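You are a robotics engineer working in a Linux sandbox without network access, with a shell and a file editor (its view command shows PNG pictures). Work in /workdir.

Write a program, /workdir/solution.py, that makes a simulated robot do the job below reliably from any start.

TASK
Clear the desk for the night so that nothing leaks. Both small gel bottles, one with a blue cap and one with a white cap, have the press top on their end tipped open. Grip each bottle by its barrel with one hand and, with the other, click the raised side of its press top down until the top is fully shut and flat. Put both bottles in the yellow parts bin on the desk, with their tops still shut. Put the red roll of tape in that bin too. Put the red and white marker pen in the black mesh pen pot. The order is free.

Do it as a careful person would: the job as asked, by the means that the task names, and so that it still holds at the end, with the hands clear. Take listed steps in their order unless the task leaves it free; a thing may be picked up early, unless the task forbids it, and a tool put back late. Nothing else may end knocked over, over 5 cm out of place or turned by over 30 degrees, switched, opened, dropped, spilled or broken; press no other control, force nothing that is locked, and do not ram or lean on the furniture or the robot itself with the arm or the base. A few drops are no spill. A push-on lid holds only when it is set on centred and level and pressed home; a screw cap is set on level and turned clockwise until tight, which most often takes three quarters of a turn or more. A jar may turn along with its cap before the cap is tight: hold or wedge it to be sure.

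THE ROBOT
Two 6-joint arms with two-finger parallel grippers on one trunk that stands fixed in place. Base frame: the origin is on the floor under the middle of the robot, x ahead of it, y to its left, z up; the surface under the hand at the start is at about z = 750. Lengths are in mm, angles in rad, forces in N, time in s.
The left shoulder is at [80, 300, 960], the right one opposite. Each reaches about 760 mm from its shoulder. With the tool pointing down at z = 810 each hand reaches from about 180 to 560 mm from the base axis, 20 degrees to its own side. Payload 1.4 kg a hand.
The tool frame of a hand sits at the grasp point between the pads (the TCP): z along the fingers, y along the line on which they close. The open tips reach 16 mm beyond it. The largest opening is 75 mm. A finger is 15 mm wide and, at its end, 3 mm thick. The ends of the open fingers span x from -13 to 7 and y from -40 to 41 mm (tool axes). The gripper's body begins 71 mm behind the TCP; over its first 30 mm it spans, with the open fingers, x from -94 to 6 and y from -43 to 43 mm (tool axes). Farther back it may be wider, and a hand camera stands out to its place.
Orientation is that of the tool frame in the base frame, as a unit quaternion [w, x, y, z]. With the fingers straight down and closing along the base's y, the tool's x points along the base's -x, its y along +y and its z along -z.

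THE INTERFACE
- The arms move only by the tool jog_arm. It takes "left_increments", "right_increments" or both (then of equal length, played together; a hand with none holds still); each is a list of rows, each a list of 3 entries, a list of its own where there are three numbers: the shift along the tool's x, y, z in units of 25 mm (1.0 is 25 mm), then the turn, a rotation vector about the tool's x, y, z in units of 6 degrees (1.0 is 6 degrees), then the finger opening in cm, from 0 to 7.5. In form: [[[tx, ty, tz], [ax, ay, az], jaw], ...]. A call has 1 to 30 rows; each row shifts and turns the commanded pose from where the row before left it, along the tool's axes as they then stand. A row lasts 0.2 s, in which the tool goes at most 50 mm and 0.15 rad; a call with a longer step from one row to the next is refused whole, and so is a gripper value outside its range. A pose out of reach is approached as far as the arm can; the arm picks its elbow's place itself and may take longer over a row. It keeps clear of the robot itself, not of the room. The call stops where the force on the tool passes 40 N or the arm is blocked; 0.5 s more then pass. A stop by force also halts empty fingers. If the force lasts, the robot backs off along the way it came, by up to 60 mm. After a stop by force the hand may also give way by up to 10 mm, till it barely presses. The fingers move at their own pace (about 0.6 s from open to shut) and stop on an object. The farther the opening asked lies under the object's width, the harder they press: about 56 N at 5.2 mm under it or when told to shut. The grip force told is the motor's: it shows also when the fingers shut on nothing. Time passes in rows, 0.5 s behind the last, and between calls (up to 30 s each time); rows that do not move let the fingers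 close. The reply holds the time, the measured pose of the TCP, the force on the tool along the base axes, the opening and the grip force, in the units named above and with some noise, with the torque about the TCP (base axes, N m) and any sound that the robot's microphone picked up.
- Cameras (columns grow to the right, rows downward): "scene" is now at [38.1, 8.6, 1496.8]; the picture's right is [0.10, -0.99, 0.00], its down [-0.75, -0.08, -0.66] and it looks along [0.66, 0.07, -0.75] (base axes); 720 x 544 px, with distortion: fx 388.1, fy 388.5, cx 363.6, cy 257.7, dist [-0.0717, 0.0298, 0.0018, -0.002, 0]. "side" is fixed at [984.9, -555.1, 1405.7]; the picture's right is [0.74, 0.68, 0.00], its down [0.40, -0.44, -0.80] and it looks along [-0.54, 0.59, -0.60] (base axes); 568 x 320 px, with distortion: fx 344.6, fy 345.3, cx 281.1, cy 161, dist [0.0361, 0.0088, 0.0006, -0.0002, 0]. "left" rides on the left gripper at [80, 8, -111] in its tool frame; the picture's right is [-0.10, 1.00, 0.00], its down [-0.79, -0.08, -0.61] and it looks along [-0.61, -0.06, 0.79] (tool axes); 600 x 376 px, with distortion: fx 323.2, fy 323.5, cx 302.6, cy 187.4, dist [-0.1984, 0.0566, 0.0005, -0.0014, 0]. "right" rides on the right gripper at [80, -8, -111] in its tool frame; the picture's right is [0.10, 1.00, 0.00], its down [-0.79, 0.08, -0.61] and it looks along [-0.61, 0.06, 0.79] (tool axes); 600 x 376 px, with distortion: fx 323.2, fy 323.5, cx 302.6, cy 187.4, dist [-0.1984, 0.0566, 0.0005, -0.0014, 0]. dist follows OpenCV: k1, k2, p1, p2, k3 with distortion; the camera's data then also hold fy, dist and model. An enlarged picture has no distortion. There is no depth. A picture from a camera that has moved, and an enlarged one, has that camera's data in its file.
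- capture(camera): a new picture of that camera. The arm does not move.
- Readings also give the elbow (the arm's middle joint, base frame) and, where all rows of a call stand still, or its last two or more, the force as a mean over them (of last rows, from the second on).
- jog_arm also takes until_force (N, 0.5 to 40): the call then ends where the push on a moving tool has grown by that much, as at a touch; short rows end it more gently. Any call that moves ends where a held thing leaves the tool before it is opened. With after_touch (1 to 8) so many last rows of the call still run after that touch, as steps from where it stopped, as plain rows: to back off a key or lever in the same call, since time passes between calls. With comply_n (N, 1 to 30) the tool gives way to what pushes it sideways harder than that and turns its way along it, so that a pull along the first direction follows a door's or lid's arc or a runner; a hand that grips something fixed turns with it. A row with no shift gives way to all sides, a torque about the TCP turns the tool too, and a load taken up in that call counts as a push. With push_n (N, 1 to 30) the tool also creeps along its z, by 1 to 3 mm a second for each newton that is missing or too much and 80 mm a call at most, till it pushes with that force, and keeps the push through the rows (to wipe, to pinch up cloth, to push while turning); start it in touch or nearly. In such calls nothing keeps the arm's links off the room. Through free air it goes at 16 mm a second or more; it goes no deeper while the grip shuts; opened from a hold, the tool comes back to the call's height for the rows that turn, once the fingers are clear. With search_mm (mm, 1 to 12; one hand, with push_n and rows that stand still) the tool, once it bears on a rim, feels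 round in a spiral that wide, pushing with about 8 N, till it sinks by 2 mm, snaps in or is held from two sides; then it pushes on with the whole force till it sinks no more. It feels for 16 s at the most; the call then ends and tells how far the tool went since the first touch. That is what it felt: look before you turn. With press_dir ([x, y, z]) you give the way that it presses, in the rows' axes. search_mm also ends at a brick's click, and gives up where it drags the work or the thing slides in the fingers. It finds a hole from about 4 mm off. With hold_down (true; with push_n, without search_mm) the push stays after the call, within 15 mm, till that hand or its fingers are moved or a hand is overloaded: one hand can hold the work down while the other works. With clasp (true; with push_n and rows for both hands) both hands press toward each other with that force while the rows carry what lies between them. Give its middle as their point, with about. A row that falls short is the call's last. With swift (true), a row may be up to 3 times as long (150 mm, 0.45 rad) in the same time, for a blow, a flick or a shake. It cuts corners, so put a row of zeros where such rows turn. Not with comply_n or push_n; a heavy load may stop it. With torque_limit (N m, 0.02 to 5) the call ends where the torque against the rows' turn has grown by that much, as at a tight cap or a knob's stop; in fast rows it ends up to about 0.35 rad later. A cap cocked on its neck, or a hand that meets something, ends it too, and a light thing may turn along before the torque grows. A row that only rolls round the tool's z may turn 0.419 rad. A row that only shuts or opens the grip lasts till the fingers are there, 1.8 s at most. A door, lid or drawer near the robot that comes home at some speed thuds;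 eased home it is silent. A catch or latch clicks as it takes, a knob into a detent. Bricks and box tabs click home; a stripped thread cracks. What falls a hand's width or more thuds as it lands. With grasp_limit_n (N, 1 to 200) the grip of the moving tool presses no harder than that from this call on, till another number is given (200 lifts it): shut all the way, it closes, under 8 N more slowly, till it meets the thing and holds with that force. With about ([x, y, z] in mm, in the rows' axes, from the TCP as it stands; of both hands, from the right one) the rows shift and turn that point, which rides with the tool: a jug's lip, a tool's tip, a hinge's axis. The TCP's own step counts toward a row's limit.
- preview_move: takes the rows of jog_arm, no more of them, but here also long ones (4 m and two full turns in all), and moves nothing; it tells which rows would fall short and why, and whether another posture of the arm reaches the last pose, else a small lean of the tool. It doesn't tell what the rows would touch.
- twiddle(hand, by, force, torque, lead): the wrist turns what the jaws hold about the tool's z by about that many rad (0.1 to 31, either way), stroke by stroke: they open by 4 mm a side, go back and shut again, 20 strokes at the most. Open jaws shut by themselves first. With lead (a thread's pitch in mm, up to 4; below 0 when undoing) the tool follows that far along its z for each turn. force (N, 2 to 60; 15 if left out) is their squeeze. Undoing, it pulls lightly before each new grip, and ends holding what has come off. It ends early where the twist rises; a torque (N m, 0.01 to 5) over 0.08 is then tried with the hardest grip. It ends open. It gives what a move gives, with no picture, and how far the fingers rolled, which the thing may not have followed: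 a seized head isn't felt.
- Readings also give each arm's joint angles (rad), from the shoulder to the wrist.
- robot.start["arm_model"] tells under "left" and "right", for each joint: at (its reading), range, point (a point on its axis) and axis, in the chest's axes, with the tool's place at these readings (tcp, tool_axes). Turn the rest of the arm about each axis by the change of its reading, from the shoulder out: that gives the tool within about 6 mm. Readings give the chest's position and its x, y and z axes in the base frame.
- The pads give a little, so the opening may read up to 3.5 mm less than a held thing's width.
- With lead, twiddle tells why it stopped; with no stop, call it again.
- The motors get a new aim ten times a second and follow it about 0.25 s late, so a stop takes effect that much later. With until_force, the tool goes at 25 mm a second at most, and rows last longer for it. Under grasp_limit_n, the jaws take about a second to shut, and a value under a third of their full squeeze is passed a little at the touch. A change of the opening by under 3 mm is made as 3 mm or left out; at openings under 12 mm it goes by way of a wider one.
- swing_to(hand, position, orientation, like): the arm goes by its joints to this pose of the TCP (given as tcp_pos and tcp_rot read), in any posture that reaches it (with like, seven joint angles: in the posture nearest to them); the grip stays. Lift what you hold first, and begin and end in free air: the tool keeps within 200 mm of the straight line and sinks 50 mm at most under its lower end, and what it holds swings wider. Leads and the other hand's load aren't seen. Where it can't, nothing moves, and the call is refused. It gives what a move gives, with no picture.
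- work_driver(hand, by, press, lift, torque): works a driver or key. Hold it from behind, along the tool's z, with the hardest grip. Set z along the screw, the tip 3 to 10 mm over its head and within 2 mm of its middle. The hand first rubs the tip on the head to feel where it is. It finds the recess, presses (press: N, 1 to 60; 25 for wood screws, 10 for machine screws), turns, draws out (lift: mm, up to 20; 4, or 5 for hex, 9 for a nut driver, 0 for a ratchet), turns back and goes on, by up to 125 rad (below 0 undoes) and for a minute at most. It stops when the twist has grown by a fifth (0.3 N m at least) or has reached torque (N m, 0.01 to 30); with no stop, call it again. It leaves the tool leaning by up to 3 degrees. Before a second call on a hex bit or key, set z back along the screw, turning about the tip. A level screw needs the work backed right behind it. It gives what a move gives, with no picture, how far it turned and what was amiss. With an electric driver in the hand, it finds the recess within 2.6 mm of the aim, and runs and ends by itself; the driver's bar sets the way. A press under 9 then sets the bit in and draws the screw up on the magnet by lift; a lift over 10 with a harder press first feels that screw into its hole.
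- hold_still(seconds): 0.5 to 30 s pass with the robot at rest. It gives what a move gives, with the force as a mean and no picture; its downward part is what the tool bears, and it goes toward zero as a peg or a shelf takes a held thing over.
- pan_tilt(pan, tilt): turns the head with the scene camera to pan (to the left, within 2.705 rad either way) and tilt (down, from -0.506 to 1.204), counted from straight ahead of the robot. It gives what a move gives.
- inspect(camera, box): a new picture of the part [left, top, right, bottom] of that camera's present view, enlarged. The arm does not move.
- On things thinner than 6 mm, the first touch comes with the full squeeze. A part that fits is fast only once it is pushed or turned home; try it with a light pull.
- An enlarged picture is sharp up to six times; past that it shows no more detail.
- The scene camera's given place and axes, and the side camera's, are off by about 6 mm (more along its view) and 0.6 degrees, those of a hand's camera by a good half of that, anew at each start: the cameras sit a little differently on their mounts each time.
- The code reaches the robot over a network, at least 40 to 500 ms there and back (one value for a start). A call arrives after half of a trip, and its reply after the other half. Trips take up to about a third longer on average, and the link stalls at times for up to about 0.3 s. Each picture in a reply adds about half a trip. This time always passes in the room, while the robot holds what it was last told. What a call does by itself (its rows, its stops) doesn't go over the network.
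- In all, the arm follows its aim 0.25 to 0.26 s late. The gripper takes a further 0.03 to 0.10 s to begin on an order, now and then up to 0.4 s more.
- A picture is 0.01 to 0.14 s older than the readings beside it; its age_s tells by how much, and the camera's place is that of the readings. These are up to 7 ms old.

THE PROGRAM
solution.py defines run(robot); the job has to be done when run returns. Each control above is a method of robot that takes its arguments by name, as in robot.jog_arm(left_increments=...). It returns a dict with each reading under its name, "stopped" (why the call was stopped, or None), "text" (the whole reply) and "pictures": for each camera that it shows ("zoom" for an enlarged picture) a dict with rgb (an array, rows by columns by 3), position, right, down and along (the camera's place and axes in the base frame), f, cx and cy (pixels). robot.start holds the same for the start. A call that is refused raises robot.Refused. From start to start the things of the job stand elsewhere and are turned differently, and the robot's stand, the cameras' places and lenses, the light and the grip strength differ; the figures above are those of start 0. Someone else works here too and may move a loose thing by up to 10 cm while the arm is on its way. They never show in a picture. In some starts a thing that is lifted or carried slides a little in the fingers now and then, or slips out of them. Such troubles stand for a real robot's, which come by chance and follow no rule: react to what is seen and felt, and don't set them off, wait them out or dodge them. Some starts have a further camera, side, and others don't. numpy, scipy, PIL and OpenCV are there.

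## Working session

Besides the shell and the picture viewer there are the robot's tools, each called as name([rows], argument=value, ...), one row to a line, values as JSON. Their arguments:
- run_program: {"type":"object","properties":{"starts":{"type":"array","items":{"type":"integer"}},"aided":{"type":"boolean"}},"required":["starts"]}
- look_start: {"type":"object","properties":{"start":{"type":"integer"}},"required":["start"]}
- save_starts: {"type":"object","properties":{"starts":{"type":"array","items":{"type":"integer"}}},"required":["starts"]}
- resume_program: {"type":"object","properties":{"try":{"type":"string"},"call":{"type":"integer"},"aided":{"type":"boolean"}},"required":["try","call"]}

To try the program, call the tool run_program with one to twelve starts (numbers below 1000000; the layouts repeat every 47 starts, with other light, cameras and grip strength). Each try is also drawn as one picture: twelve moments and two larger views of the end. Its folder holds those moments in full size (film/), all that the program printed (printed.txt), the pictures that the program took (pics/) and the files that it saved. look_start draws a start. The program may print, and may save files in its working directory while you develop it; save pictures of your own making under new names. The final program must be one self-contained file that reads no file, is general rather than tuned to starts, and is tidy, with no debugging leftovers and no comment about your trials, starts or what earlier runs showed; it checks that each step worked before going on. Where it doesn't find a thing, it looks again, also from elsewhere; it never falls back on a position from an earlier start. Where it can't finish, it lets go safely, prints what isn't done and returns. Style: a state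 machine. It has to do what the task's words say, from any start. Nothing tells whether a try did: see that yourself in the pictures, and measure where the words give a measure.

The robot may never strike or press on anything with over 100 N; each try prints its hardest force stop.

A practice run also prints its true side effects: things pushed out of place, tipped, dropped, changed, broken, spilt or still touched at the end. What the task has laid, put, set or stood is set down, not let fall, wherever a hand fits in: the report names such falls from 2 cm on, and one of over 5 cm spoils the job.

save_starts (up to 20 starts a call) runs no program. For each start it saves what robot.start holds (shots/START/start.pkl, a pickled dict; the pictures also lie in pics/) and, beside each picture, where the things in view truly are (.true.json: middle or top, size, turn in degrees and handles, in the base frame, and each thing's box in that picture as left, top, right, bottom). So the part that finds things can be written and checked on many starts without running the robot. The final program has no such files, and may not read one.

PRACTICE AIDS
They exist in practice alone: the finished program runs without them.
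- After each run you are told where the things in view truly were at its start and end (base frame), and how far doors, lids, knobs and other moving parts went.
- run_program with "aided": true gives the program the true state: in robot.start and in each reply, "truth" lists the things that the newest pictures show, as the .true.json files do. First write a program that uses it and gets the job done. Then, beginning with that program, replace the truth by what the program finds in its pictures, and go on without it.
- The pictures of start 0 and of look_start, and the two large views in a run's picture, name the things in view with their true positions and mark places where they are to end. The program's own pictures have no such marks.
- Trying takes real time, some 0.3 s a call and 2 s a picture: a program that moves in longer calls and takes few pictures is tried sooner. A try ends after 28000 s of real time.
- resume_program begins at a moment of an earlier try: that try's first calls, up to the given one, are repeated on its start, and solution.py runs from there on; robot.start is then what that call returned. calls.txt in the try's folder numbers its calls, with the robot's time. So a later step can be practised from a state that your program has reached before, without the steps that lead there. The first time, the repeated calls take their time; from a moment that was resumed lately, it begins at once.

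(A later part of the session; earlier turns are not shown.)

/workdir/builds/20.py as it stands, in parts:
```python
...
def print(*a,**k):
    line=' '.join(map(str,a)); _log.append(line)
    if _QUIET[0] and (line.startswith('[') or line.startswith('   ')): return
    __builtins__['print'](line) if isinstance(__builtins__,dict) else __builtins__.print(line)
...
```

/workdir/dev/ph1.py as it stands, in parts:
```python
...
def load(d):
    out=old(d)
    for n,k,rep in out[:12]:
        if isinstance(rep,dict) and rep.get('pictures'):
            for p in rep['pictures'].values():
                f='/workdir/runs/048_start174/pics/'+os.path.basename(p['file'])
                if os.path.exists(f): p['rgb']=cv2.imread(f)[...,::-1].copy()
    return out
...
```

View /workdir/view/s1.png

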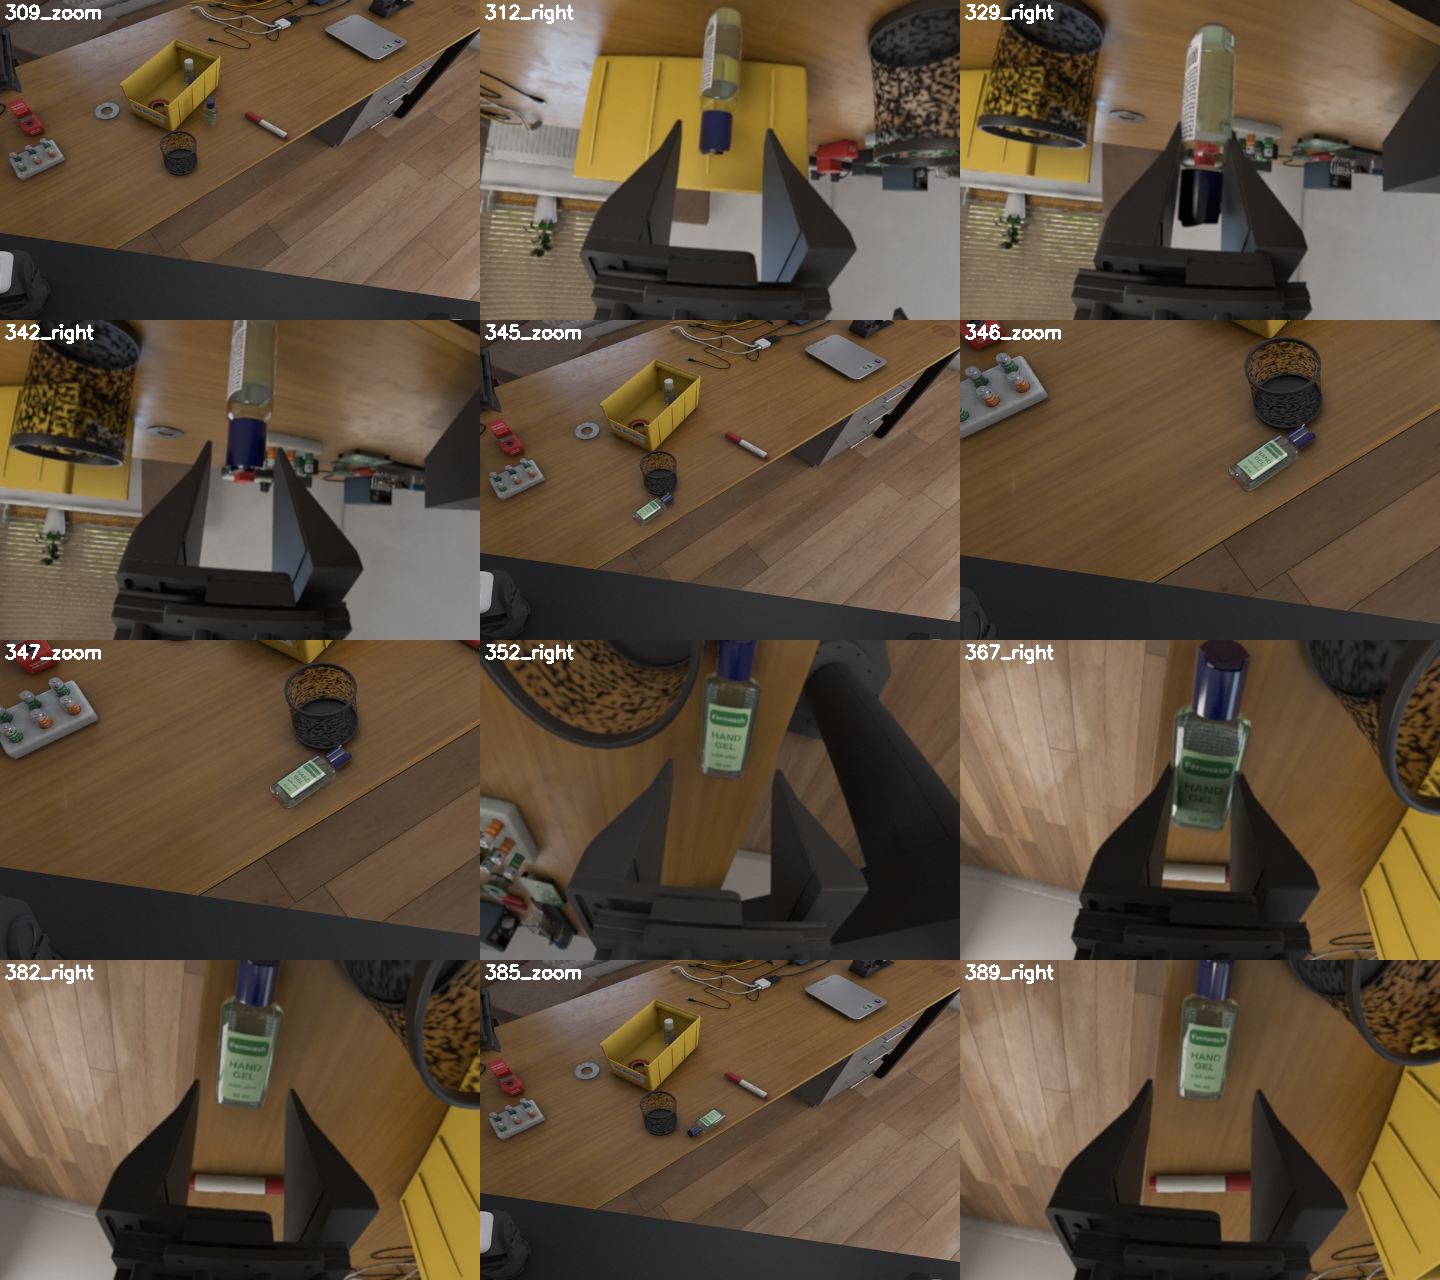

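View /workdir/view/s2.png

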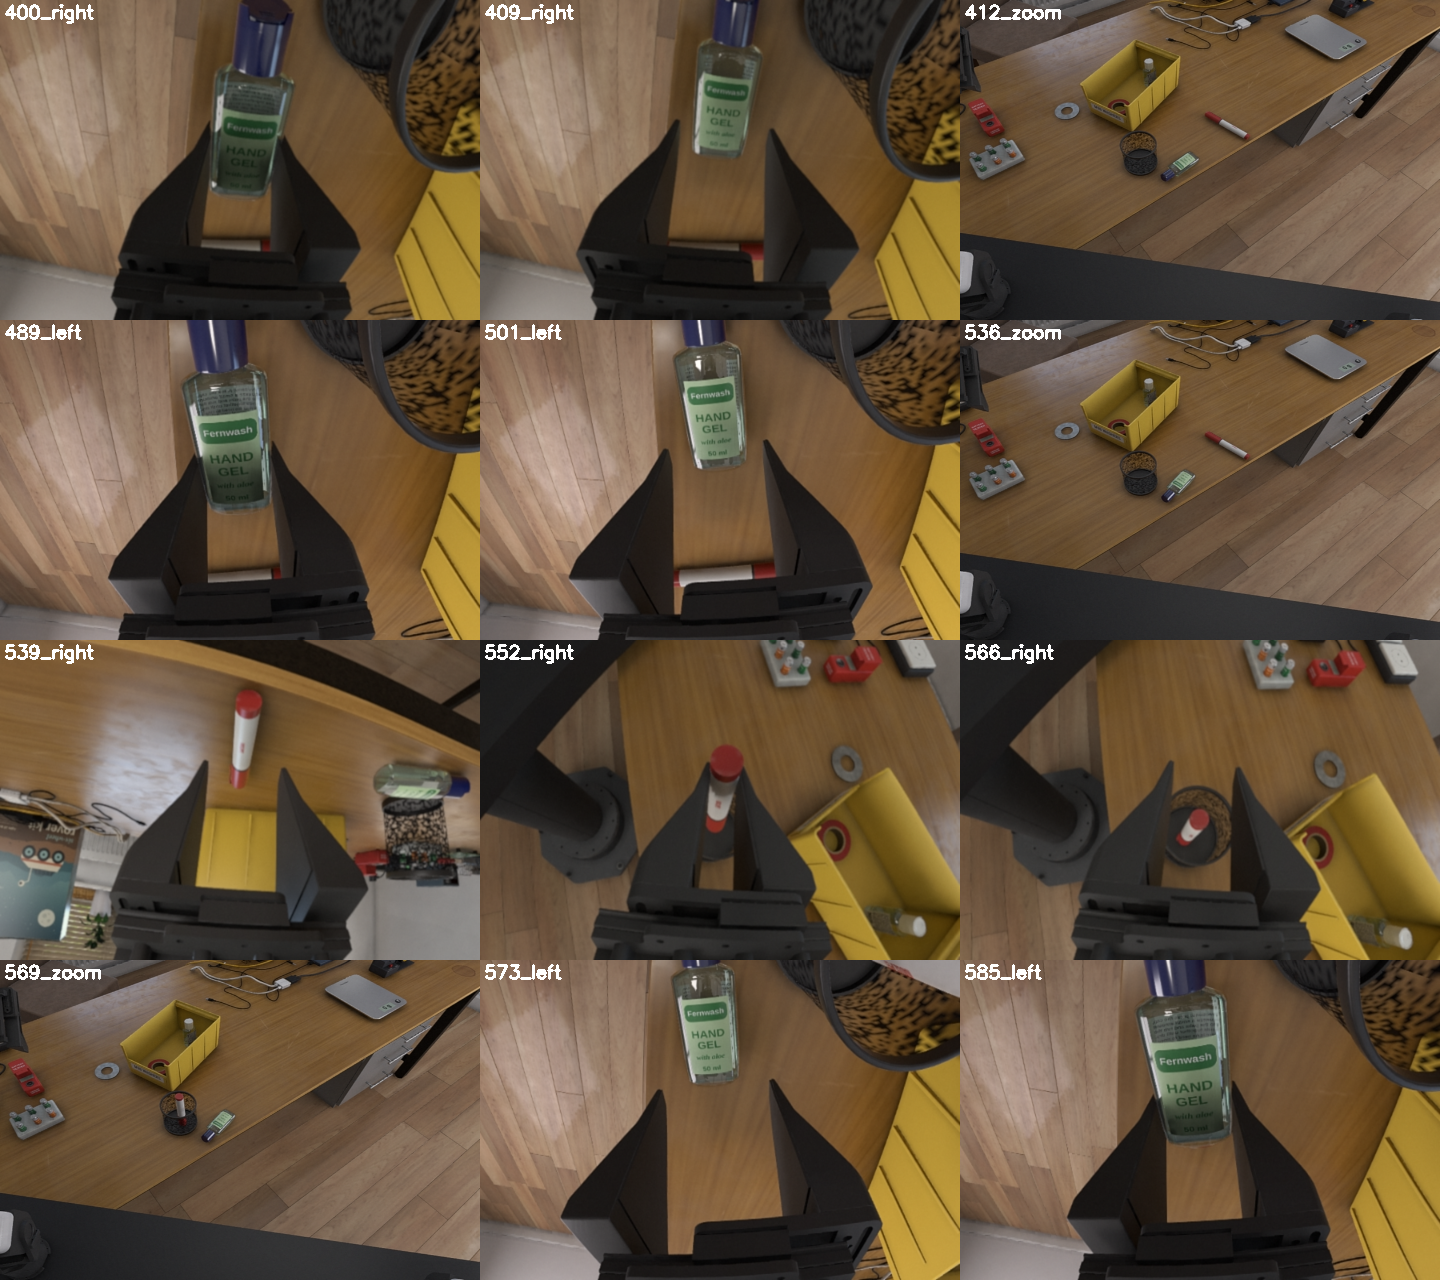

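```bash
cd /workdir && cat src/g_job.py
```

```text
# ------------------------------------------------------------ what to do next

GOOD_ENOUGH = 170.0
LEAST_FALL, MOST_FALL, MOST_BRUSH = 12.0, 38.0, 14.0
FOOTPRINT = defaultdict(lambda: np.zeros((1, 3)), marker=np.outer([-55, 0, 55], [1, 0, 0]),
                        bin=np.array([[x, y, 0] for x in (-45, 45) for y in (-90, 0, 90)]))
CLEAR_OF = {"bottle": 47.0, "tape": 59.0, "marker": 48.0, "pot": 68.0, "bin": 68.0}


def cheapest(plans):
    """The cheapest of the plans, or None if none is possible."""
    return min((plan for plan in plans if plan and plan.cost < IMPOSSIBLE), key=lambda plan: plan.cost, default=None)


def displacement(pose, poses):
    """How far poses are shifted and turned from a pose on the desk."""
    return distance_from(pose[:2, 3], poses), np.abs(wrap(yaw_of(poses) - yaw_of(pose)))


def overreach(side, flat, poses):
    """By how much poses of the bin are too far for an arm to set a flat or an upright thing on its floor."""
    far = distance_from(shoulder(side), poses)
    askew = np.arccos(np.clip(((poses[..., :2, 3] - shoulder(side)[:2]) * poses[..., :2, 1]).sum(-1) / far, -1, 1))
    return far - np.interp(askew, [0.5, 1.05, 1.5], [660, 620, 585] if flat else [715, 690, 670])


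@contextmanager
def supposing(poses):
    """Plan for a while as if things had these poses."""
    actual = {thing: thing.pose for thing in poses}
    for thing in poses:
        thing.pose = poses[thing]
    yield
    for thing in poses:
        thing.pose = actual[thing]


def apart(pose, other):
    shift, turn = displacement(pose, other)
    return shift > 40 or turn > 0.44


def astray(container):
    return apart(container.home, container.pose)


class Strategy:
    """Chooses the next Move, Slide or Station from the state of things."""

    def __init__(self, world, planner):
        self.world, self.planner, self.arms = world, planner, list(world.arms.values())
        self.tape, self.marker, self.pot, self.bin = (world.things[name] for name in ("tape", "marker", "pot", "bin"))
        self.bottles = [world.things["blue bottle"], world.things["white bottle"]]
        self.most_fall = LEAST_FALL

    def loosen(self):
        """In a dead end, allow more than before."""
        self.most_fall = min(self.most_fall + 12, MOST_FALL)
        self.planner.brush = min(self.planner.brush + 7, MOST_BRUSH)
        for thing in self.world.things.values():
            thing.handled = min(thing.handled, 2)

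    def goal(self, thing):
        """The container that a thing is ready to go into, if any."""
        if thing.is_container or thing.to_press:
            return None
        return self.pot if thing is self.marker else self.bin

    def stowed(self, thing):
        return thing.inside is not None and thing.inside is self.goal(thing)

    def left_to_do(self):
        tasks = [f"shut the {bottle.name}" for bottle in self.bottles if not bottle.shut]
        tasks += [f"put the {thing.name} away" for thing in (*self.bottles, self.tape, self.marker)
                  if not self.stowed(thing)]
        return tasks + [f"put the {box.name} back" for box in (self.bin, self.pot)
                        if box.pose is not None and astray(box)]

    def next_plan(self):
        plan = next(filter(None, self.options()), None)
        by_cap = isinstance(plan, Move) and plan.hold is BY_CAP and not (plan.thing.held or plan.thing.lying)
        if by_cap and not (plan.spot.container or plan.thing.inside) and plan.thing.handled < 2:
            return self.skimming(plan) or plan
        return plan

    def options(self):
        """Plans for the open tasks, most urgent first; None where a task can't be done just now."""
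        for arm in self.arms:
            if arm.load:
                yield self.placing(arm)
                return
        known = [thing for thing in self.world.standing() if not self.stowed(thing)]
        bottles = sorted((bottle for bottle in self.bottles if bottle in known),
                         key=lambda bottle: (bottle.to_press, distance_from(MIDDLE, bottle.pose)))
        if self.bin in known and self.tape in known:
            yield self.stowing(self.tape)
        for bottle in bottles:
            if bottle.to_press:
                plan = self.shutting(bottle)
                if not (plan and plan.cost < GOOD_ENOUGH) and self.bin in known and astray(self.bin):
                    yield self.putting_back(self.bin)
                yield plan
            elif self.bin in known:
                yield self.stowing(bottle)
        strays = [box for box in (self.bin, self.pot) if box in known and astray(box)]
        if strays and self.marker in known:
            with supposing({box: box.home for box in strays}):
                boxed_in = not self.fetching(self.marker)
            yield boxed_in and self.fetching(self.marker)
        for box in strays:
            yield self.putting_back(box)
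        if self.marker in known and self.pot in known:
            yield self.stowing(self.marker)

    def spot_for(self, thing, extra_fall=0.0):
        if thing is self.marker:
            return InPot(self.pot)
        more_to_come = any(bottle is not thing and not bottle.inside for bottle in self.bottles)
        return InBin(self.bin, self.most_fall + extra_fall, more_to_come)

    def moving(self, thing, spot, ignore=()):
        """The best move of a thing to a spot; further holds are tried only if the usual one is poor."""
        best = None
        for hold in holds_for(thing):
            if not (best and best.cost < GOOD_ENOUGH / 2):
                moves = [self.planner.move(arm, thing, hold, spot, ignore=ignore) for arm in self.arms]
                best = cheapest([best, *moves])
        return best

    def placing(self, arm):
        """Where a thing that is in the hand can go: into its container, or else onto the desk."""
        thing, goal = arm.load, self.goal(arm.load)
        spots = [self.spot_for(thing, 6.0)] if goal and goal.pose is not None and not arm.to_calibrate else []
        moves = (self.planner.move(arm, thing, thing.hold, spot, 2) for spot in [*spots, self.handy(thing, arm.side)])
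        return next((move for move in moves if move.cost < IMPOSSIBLE), None)

    def loose(self, but):
        """The things that could be moved out of the way, the handiest first."""
        return [thing for thing in (self.marker, self.tape, *self.bottles, self.pot, self.bin)
                if thing.pose is not None and not thing.inside and thing not in but]

    def stowing(self, thing):
        """Into the container at once, by way of the middle of the desk, or after fetching the bin."""
        spot = self.spot_for(thing)
        direct = self.moving(thing, spot)
        if direct and direct.cost < GOOD_ENOUGH:
            return direct
        first = self.fetching(thing)
        if not (direct or first):
            return self.freeing(thing)
        if thing.lying:
            return direct or first
        best = cheapest([direct, first and thing.handled < 6 and self.relayed(first, spot)])
        if spot.container is self.bin and self.bin.handled < 6 and not (best and best.cost < GOOD_ENOUGH + 50):
            return self.fetching_bin(thing) or best
        return best

    def handy(self, thing, side):
        """The middle of the desk, where both arms reach, and this one easily."""
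        def wish(poses):
            way = unit(poses[:, :2, 3] - shoulder(side)[:2])
            across = (way * poses[:, :2, 1]).sum(1) * (thing is not self.tape)
            cap_away = (way * poses[:, :2, 2]).sum(1)
            return 0.3 * distance_from(MIDDLE + [0, 70 * SIDE[side]], poses) + 40 * across ** 2 + 40 * cap_away
        return OnDesk(self.world, wish)

    def fetching(self, thing, ignore=()):
        """The best move of a thing to a handy place for the arm that is nearer to its container."""
        container = self.pot if thing is self.marker else self.bin
        side = "left" if container.pose is None or container.pose[1, 3] > 0 else "right"
        return self.moving(thing, self.handy(thing, side), ignore)

    def skimming(self, move):
        """A bottle may drop from a grip on its cap, so it is rather slid toward its new place than carried."""
        def wish(poses):
            shift, turn = displacement(move.rest, poses)
            return 0.6 * shift + 40 * turn
        return cheapest(self.planner.slide(arm, move.thing, wish) for arm in self.arms)

    def relayed(self, first, spot):
        """A first move, priced by the move to the spot that could follow it."""
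        with supposing({first.thing: first.rest}):
            second = self.moving(first.thing, spot)
        return second and first._replace(cost=second.cost + 50)

    def unblocking(self, others, attempt, waiting=()):
        """Clear away one or two of the other things, without which attempt(blockers) gives a plan."""
        enough = set()
        for blockers in [*combinations(others, 1), *combinations(others, 2)]:
            later = enough.isdisjoint(blockers) and attempt(blockers)
            plan = later and self.clearing(blockers[0], [*waiting, later])
            if plan:
                return plan
            enough.update(blockers if later and len(blockers) == 1 else ())
        return None

    def freeing(self, thing):
        """Clear away what keeps the hands from gripping a thing."""
        near = [other for other in self.loose([thing]) if distance_from(thing.pose[:2, 3], other.pose) < 250]
        return self.unblocking(near, lambda blockers: self.fetching(thing, blockers))

    def fetching_bin(self, thing):
        """Slide the bin nearer, to where the thing can be set on its floor."""
        def too_far(poses):
            return np.array([overreach(side, thing is self.tape, poses) for side in SIDE])

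        now = too_far(self.bin.pose).min()
        relay = np.array([[np.clip(distance_from(shoulder(side), thing.pose) - 540, 0, 60) / 2] for side in SIDE])
        for allowed in sorted({min(12, now - 30), min(75, now - 30)}):
            def wish(poses):
                far = too_far(poses)
                return barrier(far.min(0) - allowed, 5) + (1.5 * np.maximum(far - min(0, now - 55), 0) + relay).min(0)

            plan = self.sliding(self.bin, wish)
            if plan and plan.thing is self.bin:
                with supposing({self.bin: plan.track[-1]}):
                    boxed_in = not self.fetching(thing)
                plan = boxed_in and self.clearing(thing, [plan]) or plan
            if plan:
                return plan
        return None

    def putting_back(self, container):
        """Slide a container home, or else to an earlier stop on its way from there."""
        def toward(goal):
            def wish(poses):
                shift, turn = displacement(goal, poses)
                return 3 * shift + 250 * turn + barrier(np.maximum(shift - 32, 100 * (turn - 0.37)), 10)
            return self.sliding(container, wish)

        goals = takewhile(lambda goal: apart(goal, container.pose), [container.home, *container.stops])
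        return next(filter(None, map(toward, goals)), None)

    def sliding(self, container, wish, waiting=()):
        """Slide a container, or first clear away what blocks it, but nothing that the waiting plans are for."""
        def slide(arms, ignore):
            return cheapest(self.planner.slide(arm, container, wish, ignore) for arm in arms)

        others = self.loose([container, *(later.thing for later in waiting)])
        plan = slide(self.arms, [])
        unblocked = not plan and slide(self.arms, others)
        return plan or unblocked and self.unblocking(others, lambda blockers: slide([unblocked.arm], blockers), waiting)

    def clearing(self, thing, waiting):
        """Get a thing out of the way of the moves and slides that wait for this."""
        if thing.handled >= 4:
            return None
        swept = []
        for later in waiting:
            hand = hand_balls(later.arm.side, later.hold.open)
            swept += [moved_balls(np.array([later.take, later.before]), hand)]
            if isinstance(later, Slide):
                swept += [moved_balls(later.hand, hand), moved_balls(later.track, BALLS[later.thing.kind])]
        swept = np.concatenate([balls.reshape(-1, 4) for balls in swept])
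        swept = cKDTree(swept[swept[:, 2] < DESK + 2 * REST_HEIGHT[thing.kind] + 40, :2])

        def wish(poses):
            room = swept.query(carry(poses, FOOTPRINT[thing.kind])[..., :2], distance_upper_bound=120)[0].min(1)
            lack = CLEAR_OF[thing.kind] - room
            return barrier(lack, 5) + 0.8 * np.maximum(lack + 50, 0) + 0.1 * distance_from(thing.pose[:2, 3], poses)

        if thing.is_container:
            return self.sliding(thing, wish, waiting)
        away = self.moving(thing, InPot(self.pot)) if thing is self.marker and self.pot.pose is not None else None
        return away or self.moving(thing, OnDesk(self.world, wish))

    def shutting(self, bottle):
        """Hold and press where the bottle stands, or first take it to where both hands can."""
        stands_free = not (bottle.lying or bottle.inside)
        stay = cheapest(self.planner.station(arm, bottle) for arm in self.arms if stands_free)
        if stay and (stay.cost < GOOD_ENOUGH or bottle.handled >= 3):
            return stay
        if bottle.handled >= 8:
            return None
        stations = [self.planner.station(arm, bottle, lambda poses: 0.05 * distance_from(bottle.pose[:2, 3], poses))
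                    for arm in self.arms]
        moves = []
        for station in stations:
            if station.cost < (stay.cost - 50 if stay else IMPOSSIBLE):
                spot = OnDesk(self.world, lambda poses: 0, [*station.stand[:2, 3], yaw_of(station.stand), 0], 0)
                move = self.moving(bottle, spot)
                moves.append(move and move._replace(cost=move.cost + station.cost))
        plan = cheapest(moves) or stay
        if plan is None and cheapest(stations):
            plan = self.fetching(bottle) or self.freeing(bottle)
        return plan
```

```bash
cd /workdir && sed -n '283,347p' runs/050_start193/calls.txt | tr '\n' ';'; python3 - <<'EOF'
import cv2,numpy as np,json
d='runs/050_start193/pics/'
a=[cv2.imread(d+n+'.png') for n in ('266_right','312_right','329_right','342_right')]
cv2.imwrite('view/s3.png',np.vstack([np.hstack([cv2.rotate(x,cv2.ROTATE_180) for x in a[i:i+2]]) for i in (0,2)]))
for n in ('266_right','312_right','329_right','342_right'):
    p=json.load(open(d+n+'.json')); print(n,p['position'],p['along'],p['down'])
EOF
```

```text
283 550.5 s swing_to;284 551.7 s swing_to;285 552.8 s swing_to;286 553.9 s swing_to;287 555.0 s swing_to;288 558.0 s jog_arm;289 559.3 s swing_to;290 560.4 s swing_to;291 564.9 s jog_arm;292 566.0 s swing_to;293 566.4 s capture;294 568.1 s swing_to;295 569.3 s swing_to;296 570.4 s swing_to;297 571.5 s swing_to;298 572.7 s swing_to;299 573.9 s swing_to;300 575.1 s swing_to;301 577.0 s jog_arm;302 578.2 s swing_to;303 579.3 s swing_to;304 580.5 s swing_to;305 581.0 s capture;306 588.4 s jog_arm;307 589.6 s swing_to;308 590.0 s inspect;309 592.0 s inspect;310 593.0 s inspect;311 625.8 s jog_arm;312 627.4 s jog_arm;313 628.5 s swing_to;314 629.0 s capture;315 630.8 s swing_to;316 631.9 s swing_to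;317 633.0 s swing_to;318 634.1 s swing_to;319 635.4 s swing_to;320 636.6 s swing_to;321 637.8 s swing_to;322 638.9 s swing_to;323 640.2 s swing_to;324 643.1 s jog_arm;325 644.2 s swing_to;326 645.3 s swing_to;327 652.2 s jog_arm;328 653.3 s swing_to;329 653.7 s capture;330 655.2 s swing_to;331 656.3 s swing_to;332 657.5 s swing_to;333 658.6 s swing_to;334 659.7 s swing_to;335 661.0 s swing_to;336 662.2 s swing_to;337 663.5 s swing_to;338 664.6 s swing_to;339 666.1 s jog_arm;340 667.2 s swing_to;341 668.2 s swing_to;342 669.3 s swing_to;343 669.8 s capture;344 675.8 s jog_arm;345 676.9 s swing_to;346 677.3 s inspect;347 712.6 s jog_arm;266_right [572.1, -319.5, 896.7] [0.4027, 0.914, -0.0483] [-0.0077, 0.0561, 0.9984]
312_right [496.0, -76.5, 878.2] [0.4314, 0.8935, -0.1245] [0.0249, 0.1261, 0.9917]
329_right [222.7, 40.5, 876.8] [0.4988, 0.8568, -0.1313] [0.0318, 0.1334, 0.9905]
342_right [226.3, 43.8, 873.6] [0.4997, 0.8589, -0.1129] [0.0261, 0.1153, 0.993]
```

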